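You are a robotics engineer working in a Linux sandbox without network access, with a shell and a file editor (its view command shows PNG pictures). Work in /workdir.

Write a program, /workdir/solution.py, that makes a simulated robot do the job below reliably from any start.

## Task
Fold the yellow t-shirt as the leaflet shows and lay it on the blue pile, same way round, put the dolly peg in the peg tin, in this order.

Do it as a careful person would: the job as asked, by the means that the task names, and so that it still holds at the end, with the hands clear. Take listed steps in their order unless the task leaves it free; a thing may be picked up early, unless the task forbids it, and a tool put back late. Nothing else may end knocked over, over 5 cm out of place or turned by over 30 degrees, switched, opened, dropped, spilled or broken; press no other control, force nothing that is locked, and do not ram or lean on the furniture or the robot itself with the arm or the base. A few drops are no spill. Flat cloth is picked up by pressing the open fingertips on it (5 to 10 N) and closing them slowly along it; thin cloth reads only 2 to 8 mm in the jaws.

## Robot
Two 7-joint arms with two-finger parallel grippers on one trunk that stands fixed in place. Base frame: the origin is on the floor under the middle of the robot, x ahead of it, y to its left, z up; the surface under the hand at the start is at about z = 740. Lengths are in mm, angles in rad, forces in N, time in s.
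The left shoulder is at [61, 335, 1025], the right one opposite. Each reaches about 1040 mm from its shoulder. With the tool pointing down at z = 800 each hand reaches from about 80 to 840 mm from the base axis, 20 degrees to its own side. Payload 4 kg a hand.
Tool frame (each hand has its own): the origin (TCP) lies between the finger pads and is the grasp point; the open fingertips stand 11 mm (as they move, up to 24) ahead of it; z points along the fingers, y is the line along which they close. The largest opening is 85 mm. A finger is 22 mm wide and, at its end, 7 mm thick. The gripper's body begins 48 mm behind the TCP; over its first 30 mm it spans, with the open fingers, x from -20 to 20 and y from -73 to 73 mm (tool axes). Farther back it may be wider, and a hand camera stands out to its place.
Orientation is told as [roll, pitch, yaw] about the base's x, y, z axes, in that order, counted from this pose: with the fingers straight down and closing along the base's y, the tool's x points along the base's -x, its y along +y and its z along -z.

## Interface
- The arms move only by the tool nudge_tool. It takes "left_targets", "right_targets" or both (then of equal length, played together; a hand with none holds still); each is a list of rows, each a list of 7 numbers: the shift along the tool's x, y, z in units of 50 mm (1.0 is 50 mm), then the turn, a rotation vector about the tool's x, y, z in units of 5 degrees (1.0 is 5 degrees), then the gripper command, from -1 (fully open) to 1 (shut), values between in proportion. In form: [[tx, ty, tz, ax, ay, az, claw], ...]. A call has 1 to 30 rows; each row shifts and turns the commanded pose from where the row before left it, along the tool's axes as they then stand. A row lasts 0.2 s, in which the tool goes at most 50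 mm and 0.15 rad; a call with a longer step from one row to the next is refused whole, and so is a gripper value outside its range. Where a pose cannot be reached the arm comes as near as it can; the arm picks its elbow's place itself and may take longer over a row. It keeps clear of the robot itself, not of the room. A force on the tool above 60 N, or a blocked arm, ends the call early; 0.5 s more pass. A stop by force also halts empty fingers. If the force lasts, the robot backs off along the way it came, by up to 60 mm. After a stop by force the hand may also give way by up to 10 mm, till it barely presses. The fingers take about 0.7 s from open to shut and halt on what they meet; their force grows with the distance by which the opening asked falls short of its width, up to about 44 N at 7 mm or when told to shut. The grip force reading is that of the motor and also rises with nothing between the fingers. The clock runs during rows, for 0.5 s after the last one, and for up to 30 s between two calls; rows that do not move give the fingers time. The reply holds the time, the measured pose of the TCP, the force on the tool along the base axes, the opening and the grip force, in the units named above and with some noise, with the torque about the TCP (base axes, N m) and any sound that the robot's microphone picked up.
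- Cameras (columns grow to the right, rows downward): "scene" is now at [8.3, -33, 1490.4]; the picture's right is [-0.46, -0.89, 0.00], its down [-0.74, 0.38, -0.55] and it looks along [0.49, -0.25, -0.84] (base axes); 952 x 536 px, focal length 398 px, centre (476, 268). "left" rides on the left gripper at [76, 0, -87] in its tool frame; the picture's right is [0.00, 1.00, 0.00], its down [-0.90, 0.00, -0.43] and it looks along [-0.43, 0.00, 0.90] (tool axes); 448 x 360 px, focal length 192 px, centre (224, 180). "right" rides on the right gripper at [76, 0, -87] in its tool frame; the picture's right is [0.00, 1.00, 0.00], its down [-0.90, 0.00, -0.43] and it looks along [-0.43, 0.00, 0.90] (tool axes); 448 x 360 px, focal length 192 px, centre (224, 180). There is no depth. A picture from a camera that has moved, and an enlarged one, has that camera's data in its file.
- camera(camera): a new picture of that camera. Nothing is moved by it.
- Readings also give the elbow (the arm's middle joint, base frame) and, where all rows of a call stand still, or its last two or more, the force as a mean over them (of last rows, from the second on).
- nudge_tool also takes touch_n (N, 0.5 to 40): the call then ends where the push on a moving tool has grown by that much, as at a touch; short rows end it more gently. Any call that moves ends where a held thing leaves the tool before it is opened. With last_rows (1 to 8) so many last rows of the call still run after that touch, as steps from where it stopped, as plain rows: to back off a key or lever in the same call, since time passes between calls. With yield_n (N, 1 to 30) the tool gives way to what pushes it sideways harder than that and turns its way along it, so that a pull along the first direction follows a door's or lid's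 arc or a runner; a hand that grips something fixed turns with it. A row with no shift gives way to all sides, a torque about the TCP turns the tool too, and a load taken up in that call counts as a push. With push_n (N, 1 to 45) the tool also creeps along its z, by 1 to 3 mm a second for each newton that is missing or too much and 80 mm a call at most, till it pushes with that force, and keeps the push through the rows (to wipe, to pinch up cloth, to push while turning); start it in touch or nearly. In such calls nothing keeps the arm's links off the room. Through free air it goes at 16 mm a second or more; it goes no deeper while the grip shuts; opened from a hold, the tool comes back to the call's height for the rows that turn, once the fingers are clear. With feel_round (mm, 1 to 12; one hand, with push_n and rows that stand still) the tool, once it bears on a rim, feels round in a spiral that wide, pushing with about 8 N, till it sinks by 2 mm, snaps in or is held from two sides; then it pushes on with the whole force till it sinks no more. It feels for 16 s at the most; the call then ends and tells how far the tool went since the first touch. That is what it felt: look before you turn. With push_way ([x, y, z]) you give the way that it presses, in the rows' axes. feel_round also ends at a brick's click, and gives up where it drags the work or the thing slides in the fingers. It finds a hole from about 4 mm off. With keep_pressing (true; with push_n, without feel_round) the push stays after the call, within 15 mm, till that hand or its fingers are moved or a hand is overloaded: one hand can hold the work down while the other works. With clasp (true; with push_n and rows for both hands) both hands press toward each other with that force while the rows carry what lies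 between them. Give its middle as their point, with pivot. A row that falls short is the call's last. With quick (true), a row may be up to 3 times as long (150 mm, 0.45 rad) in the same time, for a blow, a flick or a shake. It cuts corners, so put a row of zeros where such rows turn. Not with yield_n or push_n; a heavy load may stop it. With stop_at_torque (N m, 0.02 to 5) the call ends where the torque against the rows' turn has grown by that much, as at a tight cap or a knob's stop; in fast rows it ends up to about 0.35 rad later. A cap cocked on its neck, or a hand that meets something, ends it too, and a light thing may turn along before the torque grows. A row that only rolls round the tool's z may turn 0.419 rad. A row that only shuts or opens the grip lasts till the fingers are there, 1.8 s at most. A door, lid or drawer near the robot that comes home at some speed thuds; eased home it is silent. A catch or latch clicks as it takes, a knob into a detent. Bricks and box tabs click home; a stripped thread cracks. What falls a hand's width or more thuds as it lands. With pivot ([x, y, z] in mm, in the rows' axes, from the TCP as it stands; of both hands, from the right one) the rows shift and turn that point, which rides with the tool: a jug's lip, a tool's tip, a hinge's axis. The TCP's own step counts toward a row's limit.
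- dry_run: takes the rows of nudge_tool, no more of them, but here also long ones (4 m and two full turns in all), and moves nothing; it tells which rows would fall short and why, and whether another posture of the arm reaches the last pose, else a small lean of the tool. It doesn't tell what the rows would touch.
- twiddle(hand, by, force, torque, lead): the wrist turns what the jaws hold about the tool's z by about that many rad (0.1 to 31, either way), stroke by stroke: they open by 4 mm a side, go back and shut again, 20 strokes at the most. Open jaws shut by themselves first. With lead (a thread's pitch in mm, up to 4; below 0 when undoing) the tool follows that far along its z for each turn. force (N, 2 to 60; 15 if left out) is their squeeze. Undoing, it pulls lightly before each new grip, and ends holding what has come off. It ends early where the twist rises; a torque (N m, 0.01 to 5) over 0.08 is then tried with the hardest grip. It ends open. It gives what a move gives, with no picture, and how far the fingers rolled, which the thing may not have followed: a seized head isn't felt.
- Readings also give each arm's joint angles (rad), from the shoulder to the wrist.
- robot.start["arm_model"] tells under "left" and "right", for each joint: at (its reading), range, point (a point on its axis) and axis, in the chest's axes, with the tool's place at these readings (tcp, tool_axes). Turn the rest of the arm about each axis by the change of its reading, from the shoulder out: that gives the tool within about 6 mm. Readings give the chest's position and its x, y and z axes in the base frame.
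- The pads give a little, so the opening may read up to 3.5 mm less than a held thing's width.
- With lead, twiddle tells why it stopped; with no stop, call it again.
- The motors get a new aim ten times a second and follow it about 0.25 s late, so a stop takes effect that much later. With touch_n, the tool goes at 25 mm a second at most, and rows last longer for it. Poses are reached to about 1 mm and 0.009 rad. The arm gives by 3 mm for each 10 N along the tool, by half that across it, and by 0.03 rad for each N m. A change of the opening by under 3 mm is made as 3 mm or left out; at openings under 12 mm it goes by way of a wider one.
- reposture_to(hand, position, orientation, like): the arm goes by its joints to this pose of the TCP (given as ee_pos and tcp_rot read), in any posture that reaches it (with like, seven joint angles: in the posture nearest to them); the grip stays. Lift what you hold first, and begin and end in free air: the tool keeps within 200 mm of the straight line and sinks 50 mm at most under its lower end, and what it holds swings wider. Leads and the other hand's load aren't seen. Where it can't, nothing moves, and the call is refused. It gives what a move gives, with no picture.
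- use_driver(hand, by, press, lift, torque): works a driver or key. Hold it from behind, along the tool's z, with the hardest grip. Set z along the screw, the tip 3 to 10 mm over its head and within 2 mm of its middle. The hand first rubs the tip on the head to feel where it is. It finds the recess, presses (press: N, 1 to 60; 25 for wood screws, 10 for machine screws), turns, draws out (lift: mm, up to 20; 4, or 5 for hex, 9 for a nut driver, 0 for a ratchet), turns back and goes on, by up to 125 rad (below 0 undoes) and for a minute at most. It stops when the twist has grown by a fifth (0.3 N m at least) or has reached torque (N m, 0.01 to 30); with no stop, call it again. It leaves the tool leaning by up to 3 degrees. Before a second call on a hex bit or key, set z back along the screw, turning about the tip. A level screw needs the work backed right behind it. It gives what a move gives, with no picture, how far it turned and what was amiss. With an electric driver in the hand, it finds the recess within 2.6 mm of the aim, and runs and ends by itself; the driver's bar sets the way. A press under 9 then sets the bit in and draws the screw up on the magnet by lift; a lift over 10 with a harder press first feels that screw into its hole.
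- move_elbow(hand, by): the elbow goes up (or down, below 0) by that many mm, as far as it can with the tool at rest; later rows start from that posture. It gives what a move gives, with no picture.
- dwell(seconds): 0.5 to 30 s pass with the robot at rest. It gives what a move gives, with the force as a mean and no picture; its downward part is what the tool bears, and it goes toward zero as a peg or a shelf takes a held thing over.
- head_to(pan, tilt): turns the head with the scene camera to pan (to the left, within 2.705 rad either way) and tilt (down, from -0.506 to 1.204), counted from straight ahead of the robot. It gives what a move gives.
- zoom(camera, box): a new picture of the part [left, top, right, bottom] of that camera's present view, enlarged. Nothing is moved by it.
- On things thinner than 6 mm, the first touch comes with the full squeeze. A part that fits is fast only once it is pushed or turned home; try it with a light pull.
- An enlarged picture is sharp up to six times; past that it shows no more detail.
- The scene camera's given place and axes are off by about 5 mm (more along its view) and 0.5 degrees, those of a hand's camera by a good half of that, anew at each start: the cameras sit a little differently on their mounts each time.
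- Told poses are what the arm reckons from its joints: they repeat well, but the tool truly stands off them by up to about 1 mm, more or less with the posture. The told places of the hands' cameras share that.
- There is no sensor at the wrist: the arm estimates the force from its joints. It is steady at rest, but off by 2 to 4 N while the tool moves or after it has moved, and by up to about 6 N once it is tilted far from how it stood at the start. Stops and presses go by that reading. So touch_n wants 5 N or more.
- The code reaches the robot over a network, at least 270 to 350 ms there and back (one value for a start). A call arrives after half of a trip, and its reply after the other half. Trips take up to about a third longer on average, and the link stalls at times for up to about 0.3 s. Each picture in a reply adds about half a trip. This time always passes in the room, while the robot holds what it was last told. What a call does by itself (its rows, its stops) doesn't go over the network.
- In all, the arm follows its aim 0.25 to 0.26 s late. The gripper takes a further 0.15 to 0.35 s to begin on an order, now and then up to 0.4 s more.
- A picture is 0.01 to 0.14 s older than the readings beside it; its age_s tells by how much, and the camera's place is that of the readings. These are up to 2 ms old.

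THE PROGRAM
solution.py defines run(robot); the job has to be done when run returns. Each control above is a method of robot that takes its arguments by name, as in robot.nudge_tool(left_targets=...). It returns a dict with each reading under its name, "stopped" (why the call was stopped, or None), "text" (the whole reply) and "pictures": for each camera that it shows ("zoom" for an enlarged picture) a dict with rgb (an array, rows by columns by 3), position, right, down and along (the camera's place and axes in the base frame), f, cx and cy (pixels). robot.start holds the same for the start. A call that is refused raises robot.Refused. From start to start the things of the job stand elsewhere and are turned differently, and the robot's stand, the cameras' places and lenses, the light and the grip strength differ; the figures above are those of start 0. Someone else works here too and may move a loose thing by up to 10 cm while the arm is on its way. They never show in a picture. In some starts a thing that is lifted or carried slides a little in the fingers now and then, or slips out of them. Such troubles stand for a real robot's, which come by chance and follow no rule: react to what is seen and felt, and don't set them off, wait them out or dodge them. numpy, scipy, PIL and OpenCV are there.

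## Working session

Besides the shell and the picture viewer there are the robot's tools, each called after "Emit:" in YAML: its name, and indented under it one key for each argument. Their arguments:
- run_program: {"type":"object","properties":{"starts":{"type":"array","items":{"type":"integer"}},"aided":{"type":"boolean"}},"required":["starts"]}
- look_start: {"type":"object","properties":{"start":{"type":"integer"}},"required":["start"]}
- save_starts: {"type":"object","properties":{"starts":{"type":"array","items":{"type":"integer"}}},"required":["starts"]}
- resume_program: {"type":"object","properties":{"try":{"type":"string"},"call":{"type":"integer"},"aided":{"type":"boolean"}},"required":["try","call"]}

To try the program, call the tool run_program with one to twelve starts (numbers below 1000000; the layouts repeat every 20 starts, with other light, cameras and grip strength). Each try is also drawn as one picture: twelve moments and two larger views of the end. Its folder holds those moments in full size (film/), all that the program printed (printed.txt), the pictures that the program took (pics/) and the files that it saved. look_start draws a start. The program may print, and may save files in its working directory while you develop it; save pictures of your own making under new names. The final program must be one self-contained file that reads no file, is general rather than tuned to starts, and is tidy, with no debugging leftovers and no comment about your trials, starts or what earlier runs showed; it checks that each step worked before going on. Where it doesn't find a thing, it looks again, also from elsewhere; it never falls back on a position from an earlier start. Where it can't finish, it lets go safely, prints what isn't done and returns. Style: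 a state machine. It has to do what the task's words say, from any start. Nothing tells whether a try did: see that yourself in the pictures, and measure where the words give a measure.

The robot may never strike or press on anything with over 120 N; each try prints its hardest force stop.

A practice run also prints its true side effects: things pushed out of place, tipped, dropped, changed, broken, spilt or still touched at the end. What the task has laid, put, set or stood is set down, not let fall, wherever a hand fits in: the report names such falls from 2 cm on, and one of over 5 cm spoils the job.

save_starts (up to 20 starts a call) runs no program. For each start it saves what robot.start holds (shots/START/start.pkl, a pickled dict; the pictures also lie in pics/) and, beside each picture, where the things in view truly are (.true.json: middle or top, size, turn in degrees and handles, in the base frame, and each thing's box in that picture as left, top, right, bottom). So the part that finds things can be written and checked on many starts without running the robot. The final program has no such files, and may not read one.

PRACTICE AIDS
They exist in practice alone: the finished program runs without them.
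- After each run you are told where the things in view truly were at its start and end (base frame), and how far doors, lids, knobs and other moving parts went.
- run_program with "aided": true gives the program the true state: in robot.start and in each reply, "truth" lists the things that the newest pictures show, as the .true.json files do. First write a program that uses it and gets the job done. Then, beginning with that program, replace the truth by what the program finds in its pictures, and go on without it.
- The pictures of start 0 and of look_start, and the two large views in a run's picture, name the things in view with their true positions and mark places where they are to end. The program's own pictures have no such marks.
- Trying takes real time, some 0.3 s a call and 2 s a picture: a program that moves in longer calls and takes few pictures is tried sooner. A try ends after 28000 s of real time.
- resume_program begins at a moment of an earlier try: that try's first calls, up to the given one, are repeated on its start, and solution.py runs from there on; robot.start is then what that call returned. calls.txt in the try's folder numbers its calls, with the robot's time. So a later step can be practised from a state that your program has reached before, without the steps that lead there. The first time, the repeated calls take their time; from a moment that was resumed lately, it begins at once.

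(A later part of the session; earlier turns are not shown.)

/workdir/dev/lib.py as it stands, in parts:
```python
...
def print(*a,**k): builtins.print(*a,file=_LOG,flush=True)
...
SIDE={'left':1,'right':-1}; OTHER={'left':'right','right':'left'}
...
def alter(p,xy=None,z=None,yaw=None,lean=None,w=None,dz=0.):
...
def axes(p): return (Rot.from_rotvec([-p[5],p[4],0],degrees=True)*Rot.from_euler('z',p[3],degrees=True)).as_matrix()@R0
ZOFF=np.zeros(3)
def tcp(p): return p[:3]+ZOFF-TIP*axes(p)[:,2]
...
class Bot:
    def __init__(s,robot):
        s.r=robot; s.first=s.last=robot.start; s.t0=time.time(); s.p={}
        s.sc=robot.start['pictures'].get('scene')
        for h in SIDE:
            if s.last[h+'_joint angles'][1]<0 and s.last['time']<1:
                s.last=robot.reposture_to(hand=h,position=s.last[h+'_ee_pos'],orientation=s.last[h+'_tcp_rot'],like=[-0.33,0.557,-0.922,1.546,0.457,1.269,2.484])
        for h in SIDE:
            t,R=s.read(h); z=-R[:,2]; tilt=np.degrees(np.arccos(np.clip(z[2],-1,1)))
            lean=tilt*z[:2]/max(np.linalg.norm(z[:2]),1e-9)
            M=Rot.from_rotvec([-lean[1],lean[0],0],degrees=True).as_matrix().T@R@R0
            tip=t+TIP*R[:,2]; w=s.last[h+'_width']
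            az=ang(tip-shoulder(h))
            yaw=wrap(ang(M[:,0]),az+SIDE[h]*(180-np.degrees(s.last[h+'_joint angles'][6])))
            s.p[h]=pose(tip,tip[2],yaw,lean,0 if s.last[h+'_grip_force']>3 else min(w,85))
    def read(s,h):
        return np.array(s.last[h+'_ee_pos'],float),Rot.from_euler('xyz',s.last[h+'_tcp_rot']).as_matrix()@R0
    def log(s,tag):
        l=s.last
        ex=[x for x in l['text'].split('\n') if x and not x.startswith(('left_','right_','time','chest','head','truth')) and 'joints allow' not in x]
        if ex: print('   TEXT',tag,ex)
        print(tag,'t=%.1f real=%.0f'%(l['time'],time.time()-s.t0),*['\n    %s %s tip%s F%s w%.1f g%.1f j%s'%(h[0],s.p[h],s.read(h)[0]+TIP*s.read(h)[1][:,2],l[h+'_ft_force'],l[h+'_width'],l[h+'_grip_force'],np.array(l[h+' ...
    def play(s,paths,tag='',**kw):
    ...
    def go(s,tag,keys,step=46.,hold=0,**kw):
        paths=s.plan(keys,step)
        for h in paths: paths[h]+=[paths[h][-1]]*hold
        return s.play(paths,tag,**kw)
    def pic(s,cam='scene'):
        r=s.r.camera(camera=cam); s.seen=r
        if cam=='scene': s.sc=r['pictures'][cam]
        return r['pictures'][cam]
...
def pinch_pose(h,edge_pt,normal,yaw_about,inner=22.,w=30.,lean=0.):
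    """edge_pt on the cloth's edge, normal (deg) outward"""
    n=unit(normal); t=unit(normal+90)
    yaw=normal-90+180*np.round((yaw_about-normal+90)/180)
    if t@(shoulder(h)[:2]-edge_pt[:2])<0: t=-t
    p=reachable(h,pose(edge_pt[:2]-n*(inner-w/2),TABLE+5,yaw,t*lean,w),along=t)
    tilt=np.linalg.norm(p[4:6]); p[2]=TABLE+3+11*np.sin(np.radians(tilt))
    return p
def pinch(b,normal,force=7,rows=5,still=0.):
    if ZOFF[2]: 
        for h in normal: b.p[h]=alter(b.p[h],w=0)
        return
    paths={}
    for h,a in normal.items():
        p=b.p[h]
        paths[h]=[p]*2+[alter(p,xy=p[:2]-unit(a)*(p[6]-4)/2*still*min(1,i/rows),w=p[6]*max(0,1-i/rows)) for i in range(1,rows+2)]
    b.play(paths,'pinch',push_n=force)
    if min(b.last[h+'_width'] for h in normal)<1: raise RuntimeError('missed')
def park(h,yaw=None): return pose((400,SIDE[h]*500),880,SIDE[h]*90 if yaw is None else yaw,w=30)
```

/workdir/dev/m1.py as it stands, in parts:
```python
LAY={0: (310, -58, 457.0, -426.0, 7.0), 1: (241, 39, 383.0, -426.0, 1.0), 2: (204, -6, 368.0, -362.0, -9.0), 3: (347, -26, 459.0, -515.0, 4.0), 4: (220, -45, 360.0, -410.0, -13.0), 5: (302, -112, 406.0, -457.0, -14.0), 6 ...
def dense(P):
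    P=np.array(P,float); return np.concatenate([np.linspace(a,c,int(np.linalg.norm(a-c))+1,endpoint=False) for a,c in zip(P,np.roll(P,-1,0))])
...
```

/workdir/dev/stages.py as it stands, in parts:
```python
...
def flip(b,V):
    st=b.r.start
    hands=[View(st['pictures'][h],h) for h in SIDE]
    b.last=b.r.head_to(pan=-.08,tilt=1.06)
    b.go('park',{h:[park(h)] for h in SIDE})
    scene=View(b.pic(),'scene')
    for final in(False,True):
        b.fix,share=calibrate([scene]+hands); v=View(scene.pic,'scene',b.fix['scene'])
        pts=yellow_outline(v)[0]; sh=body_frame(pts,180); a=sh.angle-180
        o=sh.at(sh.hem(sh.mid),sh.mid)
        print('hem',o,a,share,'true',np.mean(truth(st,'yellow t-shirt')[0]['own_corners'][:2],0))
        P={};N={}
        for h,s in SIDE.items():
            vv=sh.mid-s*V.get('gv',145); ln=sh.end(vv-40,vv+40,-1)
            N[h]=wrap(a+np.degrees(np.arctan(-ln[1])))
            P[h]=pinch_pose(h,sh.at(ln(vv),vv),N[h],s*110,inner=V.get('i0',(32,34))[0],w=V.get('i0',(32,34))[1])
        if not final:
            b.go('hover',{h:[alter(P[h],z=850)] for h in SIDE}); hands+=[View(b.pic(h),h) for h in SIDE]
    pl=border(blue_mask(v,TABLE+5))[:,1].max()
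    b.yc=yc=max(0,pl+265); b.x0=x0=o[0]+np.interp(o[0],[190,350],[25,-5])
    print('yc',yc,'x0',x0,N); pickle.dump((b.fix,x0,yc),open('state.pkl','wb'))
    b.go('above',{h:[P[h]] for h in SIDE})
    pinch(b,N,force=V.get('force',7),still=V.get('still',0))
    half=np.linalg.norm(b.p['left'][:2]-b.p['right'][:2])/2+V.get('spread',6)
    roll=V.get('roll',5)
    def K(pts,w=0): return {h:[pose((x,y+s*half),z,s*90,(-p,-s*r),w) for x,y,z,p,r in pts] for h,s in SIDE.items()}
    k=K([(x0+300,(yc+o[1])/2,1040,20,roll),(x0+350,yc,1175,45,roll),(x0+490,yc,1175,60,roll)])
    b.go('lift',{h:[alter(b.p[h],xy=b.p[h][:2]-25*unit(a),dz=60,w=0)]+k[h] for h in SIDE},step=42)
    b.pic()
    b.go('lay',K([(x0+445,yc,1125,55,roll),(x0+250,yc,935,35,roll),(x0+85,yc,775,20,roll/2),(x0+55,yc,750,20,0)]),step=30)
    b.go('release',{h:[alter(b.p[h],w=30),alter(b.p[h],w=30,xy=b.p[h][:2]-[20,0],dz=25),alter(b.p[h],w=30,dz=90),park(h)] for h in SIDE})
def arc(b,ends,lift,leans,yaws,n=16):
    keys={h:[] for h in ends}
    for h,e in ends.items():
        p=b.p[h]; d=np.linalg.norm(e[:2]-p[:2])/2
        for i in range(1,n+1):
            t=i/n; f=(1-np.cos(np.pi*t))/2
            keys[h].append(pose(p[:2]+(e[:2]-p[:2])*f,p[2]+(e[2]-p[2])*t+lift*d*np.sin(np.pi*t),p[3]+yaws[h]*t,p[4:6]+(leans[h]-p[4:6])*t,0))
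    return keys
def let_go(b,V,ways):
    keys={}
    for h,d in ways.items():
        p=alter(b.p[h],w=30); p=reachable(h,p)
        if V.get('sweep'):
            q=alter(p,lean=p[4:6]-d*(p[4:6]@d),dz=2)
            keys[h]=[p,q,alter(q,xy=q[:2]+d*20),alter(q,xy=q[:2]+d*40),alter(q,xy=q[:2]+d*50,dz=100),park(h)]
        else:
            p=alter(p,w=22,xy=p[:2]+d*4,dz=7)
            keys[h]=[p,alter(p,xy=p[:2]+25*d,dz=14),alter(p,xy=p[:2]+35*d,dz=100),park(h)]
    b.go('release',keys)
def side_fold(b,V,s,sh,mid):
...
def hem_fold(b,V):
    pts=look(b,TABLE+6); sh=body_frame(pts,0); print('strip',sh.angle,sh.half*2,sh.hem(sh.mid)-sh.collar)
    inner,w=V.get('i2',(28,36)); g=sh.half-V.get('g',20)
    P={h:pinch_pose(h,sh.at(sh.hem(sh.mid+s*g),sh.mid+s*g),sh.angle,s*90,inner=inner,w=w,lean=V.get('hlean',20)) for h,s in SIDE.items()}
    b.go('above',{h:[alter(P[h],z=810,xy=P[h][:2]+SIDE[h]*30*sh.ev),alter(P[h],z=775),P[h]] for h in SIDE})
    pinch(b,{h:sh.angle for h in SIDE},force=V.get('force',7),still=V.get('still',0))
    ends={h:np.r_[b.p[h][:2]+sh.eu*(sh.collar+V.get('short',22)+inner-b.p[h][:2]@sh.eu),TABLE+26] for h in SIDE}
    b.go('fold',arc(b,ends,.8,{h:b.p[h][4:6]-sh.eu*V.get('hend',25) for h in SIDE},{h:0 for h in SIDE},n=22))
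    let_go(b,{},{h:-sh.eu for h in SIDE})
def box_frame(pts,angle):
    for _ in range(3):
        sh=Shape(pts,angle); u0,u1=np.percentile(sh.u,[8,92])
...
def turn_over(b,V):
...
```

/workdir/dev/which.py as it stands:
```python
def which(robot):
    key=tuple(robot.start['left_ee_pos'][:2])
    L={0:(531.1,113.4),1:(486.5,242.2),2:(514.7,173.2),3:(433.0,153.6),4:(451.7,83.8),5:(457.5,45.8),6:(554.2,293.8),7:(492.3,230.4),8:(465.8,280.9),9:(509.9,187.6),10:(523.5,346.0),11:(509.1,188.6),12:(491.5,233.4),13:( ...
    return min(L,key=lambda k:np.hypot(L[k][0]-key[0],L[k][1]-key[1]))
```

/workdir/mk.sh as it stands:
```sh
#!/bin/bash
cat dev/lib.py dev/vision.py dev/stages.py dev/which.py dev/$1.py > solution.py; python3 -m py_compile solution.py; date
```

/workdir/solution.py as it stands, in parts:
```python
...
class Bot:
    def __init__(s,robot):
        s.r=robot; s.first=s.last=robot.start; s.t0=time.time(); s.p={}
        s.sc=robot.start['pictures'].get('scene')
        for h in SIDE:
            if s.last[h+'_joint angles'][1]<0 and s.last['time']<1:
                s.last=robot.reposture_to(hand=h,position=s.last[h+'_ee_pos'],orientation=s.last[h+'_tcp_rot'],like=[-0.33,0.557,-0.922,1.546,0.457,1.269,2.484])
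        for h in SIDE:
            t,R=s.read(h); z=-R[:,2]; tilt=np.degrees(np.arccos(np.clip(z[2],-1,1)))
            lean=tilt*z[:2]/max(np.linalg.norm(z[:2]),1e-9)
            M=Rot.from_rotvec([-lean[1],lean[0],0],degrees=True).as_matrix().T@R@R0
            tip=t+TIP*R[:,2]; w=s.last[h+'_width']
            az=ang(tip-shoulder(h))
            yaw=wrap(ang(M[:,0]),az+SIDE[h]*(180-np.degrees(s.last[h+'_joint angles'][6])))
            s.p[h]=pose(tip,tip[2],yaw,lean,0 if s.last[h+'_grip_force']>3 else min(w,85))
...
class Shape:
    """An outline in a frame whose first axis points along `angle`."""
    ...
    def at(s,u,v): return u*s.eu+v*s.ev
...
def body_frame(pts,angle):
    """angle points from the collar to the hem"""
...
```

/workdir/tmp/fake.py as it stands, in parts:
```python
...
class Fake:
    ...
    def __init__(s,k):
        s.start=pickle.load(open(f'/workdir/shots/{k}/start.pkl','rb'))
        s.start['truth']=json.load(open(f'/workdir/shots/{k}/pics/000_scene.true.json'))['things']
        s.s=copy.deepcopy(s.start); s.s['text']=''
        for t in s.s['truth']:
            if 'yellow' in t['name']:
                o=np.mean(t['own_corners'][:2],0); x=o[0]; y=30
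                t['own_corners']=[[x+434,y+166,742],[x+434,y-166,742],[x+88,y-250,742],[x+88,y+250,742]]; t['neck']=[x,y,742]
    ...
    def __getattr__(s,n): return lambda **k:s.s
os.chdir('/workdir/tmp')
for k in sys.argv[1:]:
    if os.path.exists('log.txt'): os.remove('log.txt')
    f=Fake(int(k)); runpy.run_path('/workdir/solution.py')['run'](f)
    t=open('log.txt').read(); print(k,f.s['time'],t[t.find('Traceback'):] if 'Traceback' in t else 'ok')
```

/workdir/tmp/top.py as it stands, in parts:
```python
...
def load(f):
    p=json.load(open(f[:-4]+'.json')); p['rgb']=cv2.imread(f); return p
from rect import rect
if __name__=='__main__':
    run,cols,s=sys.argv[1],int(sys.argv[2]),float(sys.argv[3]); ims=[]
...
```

```bash
cd /workdir; ls runs | tail -1; cat runs/010_start*/log.txt | grep -E "^STAGE|TEXT|FAILED" | awk '/^STAGE/{s=$2" "$3;next} /FAILED/{next} {print s, $0}' | sed -e 's/out of reach, approached as far as the arm can//g; s/the commanded pose is now the measured one//; s/(1 is at the shoulder)//g' | cut -c1-200
```

```text
010_start3
10 r    TEXT release ['left hand : row 21 (row 21: joint 6, 7 at its end ; short by 13.0 mm and 0.07 rad)']
10 r    TEXT park ['left hand : row 1 (row 1: joint 6, 7 at its end ; short by 19.0 mm and 0.122 rad)']
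10 hem    TEXT above ['right hand : row 13 (row 13: joint 1 at its end ; short by 15.0 mm and 0.017 rad)']
10 one    TEXT release ['right hand : row 12 (row 12: joint 1 at its end ; short by 9.0 mm and 0.017 rad)']
0 r    TEXT fold ['right hand : row 3 (row 3: joint 1 at its end ; short by 10.0 mm and 0.052 rad)']
0 l    TEXT above ['right hand : row 2 (row 2: joint 1 at its end ; short by 30.0 mm and 0.0 rad)']
0 hem    TEXT above ['right hand : row 14 (row 14: joint 1 at its end ; short by 20.0 mm and 0.0 rad)']
0 one    TEXT above ['right hand : row 12 (row 12: joint 1 at its end ; short by 41.0 mm and 0.0 rad)']
13 r    TEXT above ['right hand : row 1 (row 1: joint 1 at its end ; short by 9.0 mm and 0.017 rad)']
13 l    TEXT hover ['right hand : row 13 (row 13: joint 1 at its end ; short by 14.0 mm and 0.017 rad)']
13 hem    TEXT fold ['right hand : row 19 (row 19: joint 1 at its end ; short by 24.0 mm and 0.017 rad)']
13 one    TEXT release ['right hand : row 12 (row 12: joint 1 at its end ; short by 9.0 mm and 0.017 rad)']
15 r    TEXT above ['right hand : row 1 (row 1: joint 1 at its end ; short by 9.0 mm and 0.017 rad)']
15 l    TEXT hover ['right hand : row 13 (row 13: joint 1 at its end ; short by 38.0 mm and 0.035 rad)']
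15 hem    TEXT fold ['right hand : row 19 (row 19: joint 1 at its end ; short by 5.0 mm and 0.0 rad)']
15 one    TEXT release ['right hand : row 13 (row 13: joint 1 at its end ; short by 10.0 mm and 0.017 rad)']
2 r    TEXT fold ['right hand : row 5 (row 5: joint 1 at its end ; short by 9.0 mm and 0.035 rad)']
2 l    TEXT above ['right hand : row 1 (row 1: joint 1 at its end ; short by 42.0 mm and 0.0 rad)']
2 hem    TEXT fold ['right hand : row 20 (row 20: joint 1 at its end ; short by 11.0 mm and 0.017 rad)']
2 one    TEXT above ['right hand : row 8 (row 8: joint 1 at its end ; short by 22.0 mm and 0.035 rad)']
11 two    TEXT carry ['left hand : row 6 (row 6: joint 1 at its end ; short by 33.0 mm and 0.017 rad)']
5 r    TEXT above ['left hand : row 2 (row 2: joint 1 at its end ; short by 32.0 mm and 0.0 rad)']
5 l    TEXT fold ['left hand : row 3 (row 3: joint 1 at its end ; short by 8.0 mm and 0.035 rad)']
5 hem    TEXT release ['right hand : row 10 (row 10: joint 6, 7 at its end ; short by 8.0 mm and 0.0 rad)']
5 hem    TEXT park ['right hand : row 1 (row 1: joint 6, 7 at its end ; short by 44.0 mm and 0.035 rad)']
5 two    TEXT carry ['left hand : row 9 (row 9: joint 1 at its end ; short by 7.0 mm and 0.0 rad)']
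4 r    TEXT above ['left hand : row 1 (row 1: joint 1 at its end ; short by 18.0 mm and 0.0 rad)']
4 l    TEXT fold ['left hand : row 5 (row 5: joint 1 at its end ; short by 7.0 mm and 0.035 rad)']
4 hem    TEXT fold ['left hand : row 21 (row 21: joint 1 at its end ; short by 6.0 mm and 0.017 rad)']
4 two    TEXT carry ['left hand : row 7 (row 7: joint 1 at its end ; short by 11.0 mm and 0.0 rad)']
8 r    TEXT above ['left hand : row 1 (row 1: joint 1 at its end ; short by 17.0 mm and 0.0 rad)']
8 l    TEXT fold ['left hand : row 6 (row 6: joint 1 at its end ; short by 10.0 mm and 0.035 rad)']
8 hem    TEXT fold ['left hand : row 21 (row 21: joint 1 at its end ; short by 13.0 mm and 0.035 rad)']
8 two    TEXT carry ['left hand : row 5 (row 5: joint 1 at its end ; short by 19.0 mm and 0.0 rad)']
16 r    TEXT above ['left hand : row 1 (row 1: joint 1 at its end ; short by 14.0 mm and 0.0 rad)']
16 l    TEXT fold ['left hand : row 5 (row 5: joint 1 at its end ; short by 8.0 mm and 0.035 rad)']
16 hem    TEXT fold ['left hand : row 21 (row 21: joint 1 at its end ; short by 4.0 mm and 0.0 rad)']
16 two    TEXT carry ['left hand : row 8 (row 8: joint 1 at its end ; short by 9.0 mm and 0.0 rad)']
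7 r    TEXT release ['left hand : row 22 (row 22: joint 6, 7 at its end ; short by 15.0 mm and 0.087 rad)', 'the left upper arm leant on something, up to 24 N', 'stops so far: 1', 'stopped in row 22 (
7 l    TEXT park ['left hand : row 1 (row 1: joint 6, 7 at its end ; short by 13.0 mm and 0.087 rad)', 'the left upper arm leant on something, up to 60 N', 'hardest press of base, trunk or arm so far:
7 l    TEXT park ['hardest press of base, trunk or arm so far: 59 N', 'stops so far: 2']
7 hem    TEXT park ['left hand : row 1 (row 1: joint 6, 7 at its end ; short by 9.0 mm and 0.052 rad)', 'the left upper arm leant on something, up to 55 N', 'hardest press of base, trunk or arm so far
7 hem    TEXT park ['hardest press of base, trunk or arm so far: 59 N', 'stops so far: 3']
7 two    TEXT park ['left hand : row 1 (row 1: joint 6, 7 at its end ; short by 14.0 mm and 0.105 rad)', 'hardest press of base, trunk or arm so far: 59 N', 'stops so far: 3']
7 two    TEXT park ['hardest press of base, trunk or arm so far: 59 N', 'stops so far: 3']
7 one    TEXT park ['hardest press of base, trunk or arm so far: 59 N', 'stops so far: 3']
7 one    TEXT above ['hardest press of base, trunk or arm so far: 59 N', 'stops so far: 3']
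7 one    TEXT lift ['right hand : row 6 (row 6: joint 6 at its end ; short by 5.0 mm and 0.0 rad)', 'hardest press of base, trunk or arm so far: 59 N', 'stops so far: 3']
7 one    TEXT park ['hardest press of base, trunk or arm so far: 59 N', 'stops so far: 3']
7 one    TEXT park ['hardest press of base, trunk or arm so far: 59 N', 'stops so far: 3']
9 r    TEXT park ['hardest press of base, trunk or arm so far: 59 N', 'stops so far: 3']
9 r    TEXT hover ['hardest press of base, trunk or arm so far: 59 N', 'stops so far: 3']
9 r    TEXT above ['hardest press of base, trunk or arm so far: 59 N', 'stops so far: 3']
9 r    TEXT fold ['hardest press of base, trunk or arm so far: 59 N', 'stops so far: 3']
9 r    TEXT release ['left hand : row 23 (row 23: joint 6, 7 at its end ; short by 16.0 mm and 0.087 rad)', 'the left upper arm leant on something, up to 20 N', 'hardest press of base, trunk or arm so
9 l    TEXT park ['left hand : row 1 (row 1: joint 6, 7 at its end ; short by 13.0 mm and 0.07 rad)', 'the left upper arm leant on something, up to 54 N', 'hardest press of base, trunk or arm so far: 
9 l    TEXT park ['hardest press of base, trunk or arm so far: 59 N', 'stops so far: 5']
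9 hem    TEXT park ['left hand : row 1 (row 1: joint 6, 7 at its end ; short by 12.0 mm and 0.087 rad)', 'the left upper arm leant on something, up to 53 N', 'hardest press of base, trunk or arm so fa
9 hem    TEXT park ['hardest press of base, trunk or arm so far: 59 N', 'stops so far: 6']
9 two    TEXT park ['left hand : row 1 (row 1: joint 6, 7 at its end ; short by 14.0 mm and 0.105 rad)', 'the left upper arm leant on something, up to 12 N', 'hardest press of base, trunk or arm so fa
9 two    TEXT park ['hardest press of base, trunk or arm so far: 59 N', 'stops so far: 6']
9 one    TEXT park ['hardest press of base, trunk or arm so far: 59 N', 'stops so far: 6']
9 one    TEXT above ['hardest press of base, trunk or arm so far: 59 N', 'stops so far: 6']
9 one    TEXT lift ['hardest press of base, trunk or arm so far: 59 N', 'stops so far: 6']
9 one    TEXT carry ['hardest press of base, trunk or arm so far: 59 N', 'stops so far: 6']
9 one    TEXT lay ['hardest press of base, trunk or arm so far: 59 N', 'stops so far: 6']
9 one    TEXT release ['hardest press of base, trunk or arm so far: 59 N', 'stops so far: 6']
9 one    TEXT away ['hardest press of base, trunk or arm so far: 59 N', 'stops so far: 6']
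1 r    TEXT park ['hardest press of base, trunk or arm so far: 59 N', 'stops so far: 6']
1 r    TEXT hover ['hardest press of base, trunk or arm so far: 59 N', 'stops so far: 6']
1 r    TEXT above ['hardest press of base, trunk or arm so far: 59 N', 'stops so far: 6']
1 r    TEXT fold ['hardest press of base, trunk or arm so far: 59 N', 'stops so far: 6']
1 r    TEXT release ['left hand : row 23 (row 23: joint 6, 7 at its end ; short by 15.0 mm and 0.087 rad)', 'the left upper arm leant on something, up to 59 N', 'hardest press of base, trunk or arm so
1 l    TEXT park ['left hand : row 1 (row 1: joint 6, 7 at its end ; short by 12.0 mm and 0.087 rad)', 'the left upper arm leant on something, up to 60 N', 'hardest press of base, trunk or arm so far:
1 l    TEXT park ['hardest press of base, trunk or arm so far: 59 N', 'stops so far: 8']
1 hem    TEXT park ['left hand : row 1 (row 1: joint 6, 7 at its end ; short by 15.0 mm and 0.105 rad)', 'hardest press of base, trunk or arm so far: 59 N', 'stops so far: 8']
1 hem    TEXT park ['hardest press of base, trunk or arm so far: 59 N', 'stops so far: 8']
1 two    TEXT park ['hardest press of base, trunk or arm so far: 59 N', 'stops so far: 8']
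1 two    TEXT above ['hardest press of base, trunk or arm so far: 59 N', 'stops so far: 8']
1 two    TEXT lift ['hardest press of base, trunk or arm so far: 59 N', 'stops so far: 8']
1 two    TEXT carry ['hardest press of base, trunk or arm so far: 59 N', 'stops so far: 8']
1 two    TEXT lay ['hardest press of base, trunk or arm so far: 59 N', 'stops so far: 8']
1 two    TEXT release ['hardest press of base, trunk or arm so far: 59 N', 'stops so far: 8']
1 two    TEXT away ['hardest press of base, trunk or arm so far: 59 N', 'stops so far: 8']
1 one    TEXT park ['hardest press of base, trunk or arm so far: 59 N', 'stops so far: 8']
1 one    TEXT above ['hardest press of base, trunk or arm so far: 59 N', 'stops so far: 8']
1 one    TEXT lift ['hardest press of base, trunk or arm so far: 59 N', 'stops so far: 8']
1 one    TEXT carry ['hardest press of base, trunk or arm so far: 59 N', 'stops so far: 8']
1 one    TEXT lay ['hardest press of base, trunk or arm so far: 59 N', 'stops so far: 8']
1 one    TEXT release ['hardest press of base, trunk or arm so far: 59 N', 'stops so far: 8']
1 one    TEXT away ['hardest press of base, trunk or arm so far: 59 N', 'stops so far: 8']
18 r    TEXT park ['hardest press of base, trunk or arm so far: 59 N', 'stops so far: 8']
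18 r    TEXT hover ['hardest press of base, trunk or arm so far: 59 N', 'stops so far: 8']
18 r    TEXT above ['hardest press of base, trunk or arm so far: 59 N', 'stops so far: 8']
18 r    TEXT fold ['hardest press of base, trunk or arm so far: 59 N', 'stops so far: 8']
18 r    TEXT release ['left hand : row 22 (row 22: joint 6, 7 at its end ; short by 13.0 mm and 0.07 rad)', 'the left upper arm leant on something, up to 56 N', 'hardest press of base, trunk or arm so
18 l    TEXT park ['left hand : row 1 (row 1: joint 6, 7 at its end ; short by 12.0 mm and 0.07 rad)', 'the left upper arm leant on something, up to 63 N', 'hardest press of base, trunk or arm so far:
18 l    TEXT park ['hardest press of base, trunk or arm so far: 62 N', 'stops so far: 10']
18 hem    TEXT park ['left hand : row 1 (row 1: joint 6, 7 at its end ; short by 15.0 mm and 0.105 rad)', 'the left upper arm leant on something, up to 9 N', 'hardest press of base, trunk or arm so fa
18 hem    TEXT park ['hardest press of base, trunk or arm so far: 62 N', 'stops so far: 10']
18 two    TEXT park ['hardest press of base, trunk or arm so far: 62 N', 'stops so far: 10']
18 two    TEXT above ['hardest press of base, trunk or arm so far: 62 N', 'stops so far: 10']
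18 two    TEXT lift ['hardest press of base, trunk or arm so far: 62 N', 'stops so far: 10']
18 two    TEXT carry ['hardest press of base, trunk or arm so far: 62 N', 'stops so far: 10']
18 two    TEXT lay ['hardest press of base, trunk or arm so far: 62 N', 'stops so far: 10']
18 two    TEXT release ['hardest press of base, trunk or arm so far: 62 N', 'stops so far: 10']
18 two    TEXT away ['hardest press of base, trunk or arm so far: 62 N', 'stops so far: 10']
18 one    TEXT park ['hardest press of base, trunk or arm so far: 62 N', 'stops so far: 10']
18 one    TEXT above ['hardest press of base, trunk or arm so far: 62 N', 'stops so far: 10']
18 one    TEXT lift ['hardest press of base, trunk or arm so far: 62 N', 'stops so far: 10']
18 one    TEXT carry ['hardest press of base, trunk or arm so far: 62 N', 'stops so far: 10']
18 one    TEXT lay ['hardest press of base, trunk or arm so far: 62 N', 'stops so far: 10']
18 one    TEXT release ['hardest press of base, trunk or arm so far: 62 N', 'stops so far: 10']
18 one    TEXT away ['hardest press of base, trunk or arm so far: 62 N', 'stops so far: 10']
19 r    TEXT park ['hardest press of base, trunk or arm so far: 62 N', 'stops so far: 10']
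19 r    TEXT hover ['hardest press of base, trunk or arm so far: 62 N', 'stops so far: 10']
19 r    TEXT above ['hardest press of base, trunk or arm so far: 62 N', 'stops so far: 10']
19 r    TEXT fold ['hardest press of base, trunk or arm so far: 62 N', 'stops so far: 10']
19 r    TEXT release ['left hand : row 23 (row 23: joint 6, 7 at its end ; short by 15.0 mm and 0.087 rad)', 'the left upper arm leant on something, up to 18 N', 'hardest press of base, trunk or arm s
19 l    TEXT park ['left hand : row 1 (row 1: joint 6, 7 at its end ; short by 13.0 mm and 0.07 rad)', 'the left upper arm leant on something, up to 56 N', 'hardest press of base, trunk or arm so far:
19 l    TEXT park ['hardest press of base, trunk or arm so far: 62 N', 'stops so far: 12']
19 hem    TEXT park ['left hand : row 1 (row 1: joint 6, 7 at its end ; short by 13.0 mm and 0.087 rad)', 'the left upper arm leant on something, up to 18 N', 'hardest press of base, trunk or arm so f
19 hem    TEXT park ['hardest press of base, trunk or arm so far: 62 N', 'stops so far: 13']
19 two    TEXT park ['left hand : row 1 (row 1: joint 6, 7 at its end ; short by 15.0 mm and 0.105 rad)', 'the left upper arm leant on something, up to 68 N', 'hardest press of base, trunk or arm so f
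19 two    TEXT park ['hardest press of base, trunk or arm so far: 66 N', 'stops so far: 14']
19 one    TEXT park ['left hand : row 1 (row 1: joint 6, 7 at its end ; short by 15.0 mm and 0.105 rad)', 'hardest press of base, trunk or arm so far: 66 N', 'stops so far: 14']
19 one    TEXT park ['hardest press of base, trunk or arm so far: 66 N', 'stops so far: 14']
14 r    TEXT release ['left hand : row 22 (row 22: joint 6, 7 at its end ; short by 15.0 mm and 0.087 rad)']
14 r    TEXT park ['left hand : row 1 (row 1: joint 6, 7 at its end ; short by 20.0 mm and 0.122 rad)']
14 l    TEXT release ['right hand : row 22 (row 22: joint 6, 7 at its end ; short by 14.0 mm and 0.087 rad)']
14 l    TEXT park ['right hand : row 1 (row 1: joint 6, 7 at its end ; short by 20.0 mm and 0.122 rad)']
17 r    TEXT release ['left hand : row 23 (row 23: joint 6, 7 at its end ; short by 14.0 mm and 0.07 rad)']
17 r    TEXT park ['left hand : row 1 (row 1: joint 6, 7 at its end ; short by 20.0 mm and 0.105 rad)']
17 hem    TEXT fold ['right hand : row 20 (row 20: joint 1 at its end ; short by 6.0 mm and 0.017 rad)']
17 one    TEXT release ['right hand : row 13 (row 13: joint 1 at its end ; short by 9.0 mm and 0.017 rad)']
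12 r    TEXT fold ['right hand : row 4 (row 4: joint 1 at its end ; short by 4.0 mm and 0.017 rad)']
12 l    TEXT above ['right hand : row 1 (row 1: joint 1 at its end ; short by 45.0 mm and 0.017 rad)']
12 hem    TEXT fold ['right hand : row 20 (row 20: joint 1 at its end ; short by 11.0 mm and 0.017 rad)']
12 one    TEXT release ['right hand : row 13 (row 13: joint 1 at its end ; short by 7.0 mm and 0.017 rad)']
6 r    TEXT hover ['right hand : row 12 (row 12: joint 1 at its end ; short by 31.0 mm and 0.087 rad)']
6 l    TEXT hover ['right hand : row 13 (row 13: joint 1 at its end ; short by 23.0 mm and 0.017 rad)']
6 hem    TEXT above ['right hand : row 13 (row 13: joint 1 at its end ; short by 10.0 mm and 0.0 rad)']
6 one    TEXT above ['right hand : row 9 (row 9: joint 1 at its end ; short by 22.0 mm and 0.017 rad)']
```

```bash
cd /workdir && sed -i "s/'left_','right_','time','chest','head','truth'/'left_','right_','time','chest','head','truth','hardest','stops so'/; s/l\[h+'_grip_force'\],np.array(l\[h+'_joint angles'\]))/l[h+'_grip_force'],list(np.round(l[h+'_joint angles'],2).tolist()))/" dev/lib.py && grep -v TEXT runs/010_start14/log.txt | head -24 | sed -e 's/tip\[[^]]*\] F\[[^]]*\] w[0-9.]* g[0-9.]*//' | cut -c1-150; grep -v TEXT runs/010_start3/log.txt | grep "^    r" | head -48 | sed -e 's/tip\[[^]]*\] F\[[^]]*\] w[0-9.]* g[0-9.]*//' | tr -s ' ' | cut -c1-150 | awk 'NR%2==1'
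```

```text
STAGE 7 r
park t=7.4 real=6 
    l [393.6 377.9 872.3  66.9   0.    0.   44.1]  j[ 0.1  0.2  0.3  2.  -0.1  0.9  2.2] 
    r [ 429.5 -463.7  872.3 -159.4   -0.     0.    44.1]  j[-0.3  0.3  0.1  1.8 -0.   1.   0.7]
park t=10.0 real=9 
    l [400. 500. 880.  90.   0.   0.  30.]  j[-0.1  0.3  0.5  1.9 -0.2  1.   2.2] 
    r [ 400. -500.  880.  -90.    0.    0.   30.]  j[-0.6  0.3 -0.2  1.9  0.1  1.   2. ]
A [ 392.2 -192.8] -150.14792373081733 B [ 725.6 -131.1]
hover t=13.6 real=11 
    l [402.6  13.1 830.  119.9 -12.4  21.7  32. ]  j[ 0.7  0.4  0.1  2.1 -0.7  0.3  1.1] 
    r [ 725.6 -119.1  830.     0.    -8.     0.    32. ]  j[ 0.2  1.  -0.5  0.8  0.5  1.3  2.6]
above t=15.9 real=14 
    l [ 402.6 -186.9  747.6  119.9  -12.4   21.7   32. ]  j[ 1.1  0.7  0.2  1.7 -0.7  0.3  0.7] 
    r [ 725.6 -119.1  744.5    0.    -8.     0.    32. ]  j[ 0.2  1.1 -0.5  0.9  0.5  1.1  2.6]
fold t=20.4 real=17 
    l [402.6  40.7 752.  240.1 -31.2  15.7   0. ]  j[ 0.5  0.7 -0.6  2.4 -0.9 -0.7 -1. ] 
    r [725.6 -27.1 752.    0.  -22.6  27.8   0. ]  j[ 0.7  1.3 -0.2  0.5  0.8  1.4  2.3]
release t=27.3 real=23 
    l [400. 500. 880.  90.   0.   0.  30.]  j[-1.1  1.4 -2.2  2.1 -2.  -1.9  3.1] 
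    r [ 400. -500.  880.  -90.    0.   -0.   30.]  j[-0.2  0.3 -0.1  1.9  0.2  0.9  1.8]
STAGE 7 l
FAILED 7 l Refused('row 1 steps farther than a row can; nothing moved')
park t=29.6 real=25 
    l [400. 500. 880.  90.   0.   0.  30.]  j[-1.1  1.4 -2.2  2.1 -2.  -1.9  3.1] 
 r [ 400. -500. 880. -90. 0. 0. 30.] j[-1. 0.4 -0.7 1.9 0.3 1. 1.8]
 r [ 764.6 -151. 744.5 0. -8. -0. 32. ] j[ 0.1 1.2 -0.8 0.7 0.8 1.3 2.6]
 r [ 400. -500. 880. -90. 0. 0. 30.] j[-0.9 0.3 -0.6 1.9 0.2 1. 1.8]
 r [ 441.6 18.8 830. -119.9 -12.4 -21.7 32. ] j[ 0.3 0.5 -0.4 2. 0.1 0.3 0.3]
 r [ 441.6 -8.8 756. -240.1 -34.7 -19.9 0. ] j[ 0.8 0.6 -0.1 2.4 -0.4 -0.6 -1.4]
 r [ 400. -500. 880. -90. 0. 0. 30.] j[ 0.1 0.3 0.8 1.9 -0.3 1. 2.3]
 r [397.6 -72. 766. -90. -14.7 -33.5 0. ] j[ 0.9 0.7 0.9 2.5 -1.9 1. 3. ]
 r [ 400. -500. 880. -90. 0. 0. 30.] j[ 0.4 0.5 1.2 1.9 -0.5 1.1 2.6]
 r [ 512.6 -64. 1039. -90. -0. -15. 0. ] j[ 1. 0.6 1.1 1.2 -0.8 1.7 1.6]
 r [ 363.7 -585.8 794. -84.7 -8.7 -15.7 0. ] j[-0.7 0.6 0.3 1.9 -0.5 1. 3. ]
 r [ 480. -720. 900. -90. 0. -10. 30.] j[-0.7 0.8 0.2 0.9 -0.3 1.6 2.5]
 r [552.6 0. 748. -90. 0. 0. 50. ] j[ 0.6 0.9 0.1 1.2 -0.1 1. 1. ]
 r [ 615.6 -504. 1039. -86. -10. -0.7 0. ] j[-0.2 0.5 0.2 1. -0.2 1.5 2.1]
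 r [420. -20. 900. -90. 0. 0. 30.] j[ 0.6 0.5 -0.2 1.5 0.1 1.1 0.8]
 r [ 400. -500. 880. -90. 0. 0. 30.] j[-0.4 0.3 0. 1.9 -0. 1. 2. ]
 r [ 741.8 -151. 744.5 0. -8. 0. 32. ] j[ 0.2 1.1 -0.3 0.9 0.4 1.1 2.7]
 r [ 400. -500. 880. -90. 0. 0. 30.] j[-0.1 0.3 0.1 1.9 0. 0.9 2. ]
 r [ 400. -500. 880. -90. 0. 0. 30.] j[-0.3 0.3 0.2 1.9 -0.1 1. 2.1]
 r [ 418.9 18.8 830. -119.9 -12.4 -21.7 32. ] j[ 0.6 0.4 -0.1 2. -0.4 0.3 0.7]
 r [ 418.9 -8.8 756. -240.1 -34.7 -19.9 0. ] j[ 0.6 0.7 -0.4 2.4 -0.6 -0.7 -1.2]
 r [ 396.1 -417.8 878.7 -116.1 -6.2 -3.2 30. ] j[-1. 1.5 -2.3 2. -2. -2. 3.1]
 r [ 400. -500. 880. -90. 0. 0. 30.] j[-0.7 0.3 -0.2 1.9 0.1 1. 1.9]
 r [374.8 -72. 766. -90. -20.1 -15.7 0. ] j[ 0.7 0.4 -0. 2.4 -0.1 -0.2 1. ]
 r [ 400. -500. 880. -90. 0. 0. 30.] j[ 0.3 0.4 1. 1.9 -0.4 1.1 2.5]
```

```bash
cd /workdir && cat > tmp/kin.py <<'E'
# kinematic stand-in for the robot (development only)
import pickle,json,sys,runpy,numpy as np,os,copy
from scipy.spatial.transform import Rotation as Rot
R0=np.diag([-1.,1.,-1.]); CH=np.array([0,0,1025.])
def rod(a,t):
    K=np.array([[0,-a[2],a[1]],[a[2],0,-a[0]],[-a[1],a[0],0]]); return np.eye(3)+np.sin(t)*K+(1-np.cos(t))*K@K
def rv(R):
    v=np.array([R[2,1]-R[1,2],R[0,2]-R[2,0],R[1,0]-R[0,1]])/2; s=np.linalg.norm(v)
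    return v if s<1e-9 else v/s*np.arctan2(s,(np.trace(R)-1)/2)
class Arm:
    def __init__(s,m):
        s.at=np.array(m['at']); s.lim=np.array(m['range']); s.P=np.array(m['point'])+CH; s.A=np.array(m['axis']); s.A/=np.linalg.norm(s.A,axis=1)[:,None]
        s.t=np.array(m['tcp'])+CH; u,_,v=np.linalg.svd(np.array(m['tool_axes']).T); s.R=u@v; s.q=s.at.copy()
    def fk(s,q):
        R=np.eye(3); t=np.zeros(3); P=[];A=[]
        for i in range(7):
            P.append(R@s.P[i]+t); A.append(R@s.A[i]); r=rod(s.A[i],q[i]-s.at[i]); t=t+R@(s.P[i]-r@s.P[i]); R=R@r
        return R@s.t+t,R@s.R,np.array(P),np.array(A)
    def jac(s,q):
        t,R,P,A=s.fk(q); return t,R,np.vstack([np.cross(A,t-P).T/1000,A.T])
    def step(s,q,t1,R1,like=None,it=6):
        for _ in range(it):
            t,R,J=s.jac(q); e=np.r_[(t1-t)/1000,rv(R1@R.T)]
            if like is None and np.abs(e).max()<2e-4: break
            Jp=J.T@np.linalg.inv(J@J.T+1e-4*np.eye(6)); d=Jp@e
            if like is not None: d=d+.5*(np.eye(7)-np.linalg.pinv(J)@J)@(like-q)
            q=np.clip(q+d*min(1,.25/max(np.abs(d).max(),1e-9)),s.lim[:,0],s.lim[:,1])
        t,R,_,_=s.fk(q); return q,np.linalg.norm(t-t1)+300*np.linalg.norm(rv(R1@R.T))
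    def caps(s):
        t,R,P,A=s.fk(s.q); z=R[:,2]; cam=t+R@[70,0,-95]
        return [(P[0],P[1],55),(P[1],P[3],50),(P[3],P[5],46),(P[5],t-130*z,46),(t-70*z+R[:,1]*45,t-70*z-R[:,1]*45,22),(t-130*z,t+20*z,18),(cam-R[:,1]*25,cam+R[:,1]*25,18)]
def segd(a,b,c,d):
    p=a+(b-a)*np.linspace(0,1,14)[:,None]; u=d-c; k=np.clip((p-c)@u/(u@u),0,1); return np.linalg.norm(p-c-k[:,None]*u,axis=1).min()
class Fake:
    class Refused(Exception): pass
    def __init__(s,k):
        s.start=pickle.load(open(f'/workdir/shots/{k}/start.pkl','rb'))
        s.start['truth']=json.load(open(f'/workdir/shots/{k}/pics/000_scene.true.json'))['things']
        s.s=copy.deepcopy(s.start); s.s['text']=''; s.arm={h:Arm(s.start['arm_model'][h]) for h in('left','right')}; s.reset()
    def reset(s): s.gap=(999,); s.low=999; s.j6={'left':9,'right':9}; s.j2=9; s.j7=0; s.j4=0
    def update(s):
        s.s=dict(s.s)
        for h,a in s.arm.items():
            t,R,P,A=a.fk(a.q); s.s[h+'_ee_pos']=list(t); s.s[h+'_tcp_rot']=list(Rot.from_matrix(R@R0).as_euler('xyz')); s.s[h+'_joint angles']=list(a.q); s.s[h+'_elbow']=list(P[3])
        return s.s
    def watch(s):
        L,Rr=s.arm['left'].caps(),s.arm['right'].caps()
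        g=min((round(segd(a[0],a[1],b[0],b[1])-a[2]-b[2]),i,j) for i,a in enumerate(L) for j,b in enumerate(Rr)); s.gap=min(s.gap,g)
        for h,a in s.arm.items(): s.j6[h]=min(s.j6[h],a.q[5]); s.j2=min(s.j2,a.q[1]); s.j7=max(s.j7,abs(a.q[6]),abs(a.q[0]),abs(a.q[2]),abs(a.q[4])); s.j4=max(s.j4,a.q[3])
        return g
    def nudge_tool(s,left_targets=None,right_targets=None,**kw):
        T={h:r for h,r in(('left',left_targets),('right',right_targets)) if r}; cur={h:s.arm[h].fk(s.arm[h].q)[:2] for h in T}; s.s=dict(s.s,text='')
        n=len(left_targets or right_targets); assert n<=30
        for i in range(n):
            for h in T:
                r=np.array(T[h][i]); p,R=cur[h]
                if not(np.linalg.norm(r[:3])<=1.0001 and (np.linalg.norm(r[3:6])*np.radians(5)<=.15 or np.abs(r[:5]).max()<1e-6)): raise s.Refused('step %s'%r)
                cur[h]=p+R@r[:3]*50,R@Rot.from_rotvec(r[3:6]*5,degrees=True).as_matrix()
                s.arm[h].q,e=s.arm[h].step(s.arm[h].q,*cur[h],it=10); s.s[h+'_width']=max(4,(1-r[6])*42.5)
                if e>6: s.s['text']='%s short %.0f row %d q %s'%(h,e,i,np.round(s.arm[h].q,1)); return s.update()
            s.watch()
        s.s['time']+=n*.2+.9
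        return s.update()
    def reposture_to(s,hand,position,orientation,like):
        a=s.arm[hand]; q,e=a.step(np.array(like,float),np.array(position),Rot.from_euler('xyz',orientation).as_matrix()@R0,np.array(like,float),60)
        if e>3: raise s.Refused('reposture')
        q0=a.q
        for f in np.linspace(0,1,10): a.q=q0+(q-q0)*f; s.watch()
        s.s['time']+=4; s.s['text']=''; return s.update()
    def __getattr__(s,n): return lambda **k:s.s
if __name__=='__main__':
    os.chdir('/workdir/tmp')
    for k in sys.argv[1:]:
        if os.path.exists('log.txt'): os.remove('log.txt')
        f=Fake(int(k)); runpy.run_path('/workdir/solution.py')['run'](f)
E
./mk.sh m1; time python3 tmp/kin.py 14;  grep -v TEXT tmp/log.txt | head -22 | sed -e 's/tip\[[^]]*\] F\[[^]]*\] w[0-9.]* g[0-9.]*//' | tr -s ' ' | cut -c1-150 | tail -17
```

```text
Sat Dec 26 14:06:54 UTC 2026
 l [400. 500. 880. 90. 0. 0. 30.] j[-0.07, 0.3, 0.5, 1.89, -0.17, 0.99, 2.22] 
 r [ 400. -500. 880. -90. 0. 0. 30.] j[-0.59, 0.29, -0.16, 1.87, 0.05, 0.98, 1.98]
A [ 392.2 -192.8] -150.14792373081733 B [ 725.6 -131.1]
hover t=12.9 real=0 
 l [402.6 13.1 830. 119.9 -12.4 21.7 32. ] j[0.72, 0.35, 0.13, 2.14, -0.74, 0.34, 1.1] 
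 r [ 725.6 -119.1 830. 0. -8. 0. 32. ] j[0.17, 1.01, -0.48, 0.8, 0.48, 1.28, 2.62]
above t=15.0 real=0 
 l [ 402.6 -186.9 747.6 119.9 -12.4 21.7 32. ] j[1.12, 0.75, 0.24, 1.74, -0.71, 0.3, 0.72] 
 r [ 725.6 -119.1 744.5 0. -8. 0. 32. ] j[0.16, 1.09, -0.45, 0.91, 0.51, 1.1, 2.57]
fold t=19.1 real=0 
 l [402.6 40.7 752. 240.1 -31.2 15.7 0. ] j[0.48, 0.66, -0.52, 2.43, -0.84, -0.7, -0.99] 
 r [725.6 -27.1 752. 0. -22.6 27.8 0. ] j[0.66, 1.29, -0.15, 0.54, 0.78, 1.4, 2.26]
release t=19.1 real=0 
 l [400. 500. 880. 90. 0. 0. 30.] j[-0.69, 0.08, -1.04, 2.35, -3.05, -0.39, 2.6] 
 r [ 400. -500. 880. -90. 0. -0. 30.] j[0.46, 0.76, -0.2, 1.24, 0.63, 1.19, 1.83]
FAILED 7 r RuntimeError('short release')
park t=19.1 real=0 
real	0m4.591s
user	0m4.628s
sys	0m0.104s
```

```bash
cd /workdir && python3 - <<'E'
s=open('dev/lib.py').read()
i=s.index("        for h in SIDE:\n            if s.last[h+'_joint angles'][1]<0"); j=s.index("        for h in SIDE:\n            t,R=s.read(h); z=-R")
s=s[:i]+s[j:]
s=s.replace("    def pic(s,cam='scene'):","""    def home(s,h,swing=0.,p=None):
        p=park(h) if p is None else p
        like=[-.46+.8*swing,.33,swing,1.9,-.33*swing,1.,2.03+.35*swing+np.radians(90-SIDE[h]*p[3])]
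        s.last=s.r.reposture_to(hand=h,position=tcp(p).tolist(),orientation=Rot.from_matrix(axes(p)@R0).as_euler('xyz').tolist(),like=like)
        s.p[h]=alter(p,w=s.p[h][6]); s.log('home')
    def pic(s,cam='scene'):""")
s=s.replace("    if ZOFF[2]: \n","    if MIME: \n").replace("ZOFF=np.zeros(3)","ZOFF=np.zeros(3); MIME=[]")
open('dev/lib.py','w').write(s)
s=open('dev/stages.py').read()
s=s.replace("    b.go('park',{h:[park(h)] for h in SIDE})\n    scene=","    for h in SIDE: b.home(h,V.get('sw0',0))\n    scene=")
# split flip
s=s.replace("    b.go('above',{h:[P[h]] for h in SIDE})\n    pinch(b,N,force","    flip_move(b,V,P,N,o,a,x0,yc)\ndef flip_move(b,V,P,N,o,a,x0,yc):\n    b.go('above',{h:[P[h]] for h in SIDE})\n    pinch(b,N,force")
s=s.replace("alter(b.p[h],w=30,dz=90),park(h)] for h in SIDE})","alter(b.p[h],w=30,z=860)] for h in SIDE})\n    withdraw(b,V.get('sw1',{'left':0,'right':0}))")
s=s.replace("def arc(b,","""def withdraw(b,swing):
    b.go('withdraw',{h:[alter(b.p[h],xy=(min(b.p[h][0],520),b.p[h][1]+SIDE[h]*60),z=880)] for h in SIDE})
    for h in sorted(SIDE,key=lambda h:b.p[h][0]): b.home(h,swing[h])
def arc(b,""")
s=s.replace("alter(q,xy=q[:2]+d*50,dz=100),park(h)]","alter(q,xy=q[:2]+d*50,dz=100)]").replace("alter(p,xy=p[:2]+35*d,dz=100),park(h)]","alter(p,xy=p[:2]+35*d,dz=100)]")
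s=s.replace("    let_go(b,V,ways)\n","    let_go(b,V,ways)\n    withdraw(b,V.get('sw2' if s<0 else 'sw3',{'left':0,'right':0}))\n")
s=s.replace("    let_go(b,{},{h:-sh.eu for h in SIDE})\n","    let_go(b,{},{h:-sh.eu for h in SIDE})\n    withdraw(b,V.get('sw4',{'left':0,'right':0}))\n")
open('dev/stages.py','w').write(s)
s=open('dev/m1.py').read()
s=s[:s.index("def run")]+'''def mime(robot,V,names,lays=range(20)):
    global look,pile_truth
    b=Bot(robot); MIME.append(1); out={}
    b.pic=lambda *a:None; b.zoom=lambda *a:None; b.seen={}
    H=[(0,163),(258,163),(247,203),(340,255),(406,140),(440,55),(432,0)]
    for lay in lays:
        ox,oy,px,py,pa=LAY[lay]; x0=ox+np.interp(ox,[190,350],[25,-5]); yc=max(0,py+5+95*np.cos(np.radians(pa))+115*abs(np.sin(np.radians(pa)))+265)
        pile_truth=lambda b:(np.array([px,py]),pa)
        shirt=Shape(dense([(x0+446-u,yc+v) for u,v in H+[(u,-v) for u,v in H[-2::-1]]]),0); shirt=body_frame(shirt.pts,0)
        def strip(L): return lambda b,z:dense([(x0+5,yc-92),(x0+L,yc-92),(x0+L,yc+92),(x0+5,yc+92)])
        for name in names:
            print('STAGE',lay,name); err=''
            sw=V.get({'flip':'sw00','r':'sw1','l':'sw2','hem':'sw3'}.get(name,'sw4'),{'left':0,'right':0})
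            for h in SIDE: b.home(h,sw[h])
            robot.reset()
            try:
                if name=='flip':
                    o=np.array([ox,oy]); N={h:23*s for h,s in SIDE.items()}; P={h:pinch_pose(h,o+[408,145*s],N[h],s*110,32,34) for h,s in SIDE.items()}
                    b.go('hover',{h:[alter(P[h],z=850)] for h in SIDE}); flip_move(b,V,P,N,o,0,x0,yc)
                elif name in'rl': side_fold(b,V,{'r':-1,'l':1}[name],shirt,shirt.mid)
                elif name=='hem': look=strip(446); hem_fold(b,V)
                else: look=strip(225); turn_over(b,dict(V,one=name=='one'))
            except Exception as e: err=repr(e)+b.last['text']
            out[lay,name]=dict(gap=robot.gap,j6=robot.j6,j2=robot.j2,j7=robot.j7,j4=robot.j4,err=err)
    return out
'''
open('dev/m1.py','w').write(s)
E
cat > tmp/sweep.py <<'E'
import sys,os,runpy,numpy as np
sys.path.insert(0,'/workdir/tmp'); os.environ['OMP_NUM_THREADS']='1'
from kin import Fake
from multiprocessing import Pool
os.chdir('/workdir/tmp')
def one(a):
    V,name=a; g=runpy.run_path('/workdir/solution.py'); f=g['mime']; f.__globals__['print']=lambda *a,**k:None; f.__globals__['Bot'].log=lambda *a:None
    o=f(Fake(19),V,[name]); R=list(o.values()); k=min(o,key=lambda k:o[k]['gap'])
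    errs=[(k[0],r['err'][14:120]) for k,r in o.items() if r['err']]
    return '%s %s: gap %s@%d med %d j6 %.2f/%.2f j2 %.2f jmax %.2f j4 %.2f errs %d %s'%(name,V,o[k]['gap'],k[0],np.median([r['gap'][0] for r in R]),min(r['j6']['left'] for r in R),min(r['j6']['right'] for r in R),min(r['j2'] for r in R),max(r['j7'] for r in R),max(r['j4'] for r in R),len(errs),errs[:2])
def sweep(jobs):
    with Pool(os.cpu_count()) as p:
        for s in p.map(one,jobs,1): print(s.replace("'",''))
if __name__=='__main__': sweep(eval(sys.argv[1]))
E
./mk.sh m1; nproc; time python3 tmp/sweep.py "[({},n) for n in('flip','r','l','hem','two','one')]"
```

```text
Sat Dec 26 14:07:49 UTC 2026
2
flip {}: gap (73, 1, 1)@5 med 90 j6 -0.20/-0.21 j2 0.01 jmax 2.04 j4 2.48 errs 0 []
r {}: gap (-41, 4, 3)@13 med 0 j6 -1.00/0.74 j2 0.07 jmax 2.75 j4 2.46 errs 0 []
l {}: gap (-40, 3, 6)@17 med 17 j6 0.72/-0.98 j2 0.17 jmax 2.76 j4 2.47 errs 0 []
hem {}: gap (-20, 6, 6)@17 med 6 j6 -0.57/-0.56 j2 -0.09 jmax 2.91 j4 2.49 errs 0 []
two {}: gap (15, 6, 6)@15 med 54 j6 -0.28/0.18 j2 0.11 jmax 3.05 j4 2.39 errs 0 []
one {}: gap (121, 6, 2)@6 med 345 j6 0.85/0.07 j2 0.02 jmax 3.05 j4 2.43 errs 1 [(2, "short lift)right short 53 row 7 q [1.1 1.  0.1 0.6 0.3 2.  0.7]")]
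real	0m15.725s
user	0m30.608s
sys	0m0.220s
```

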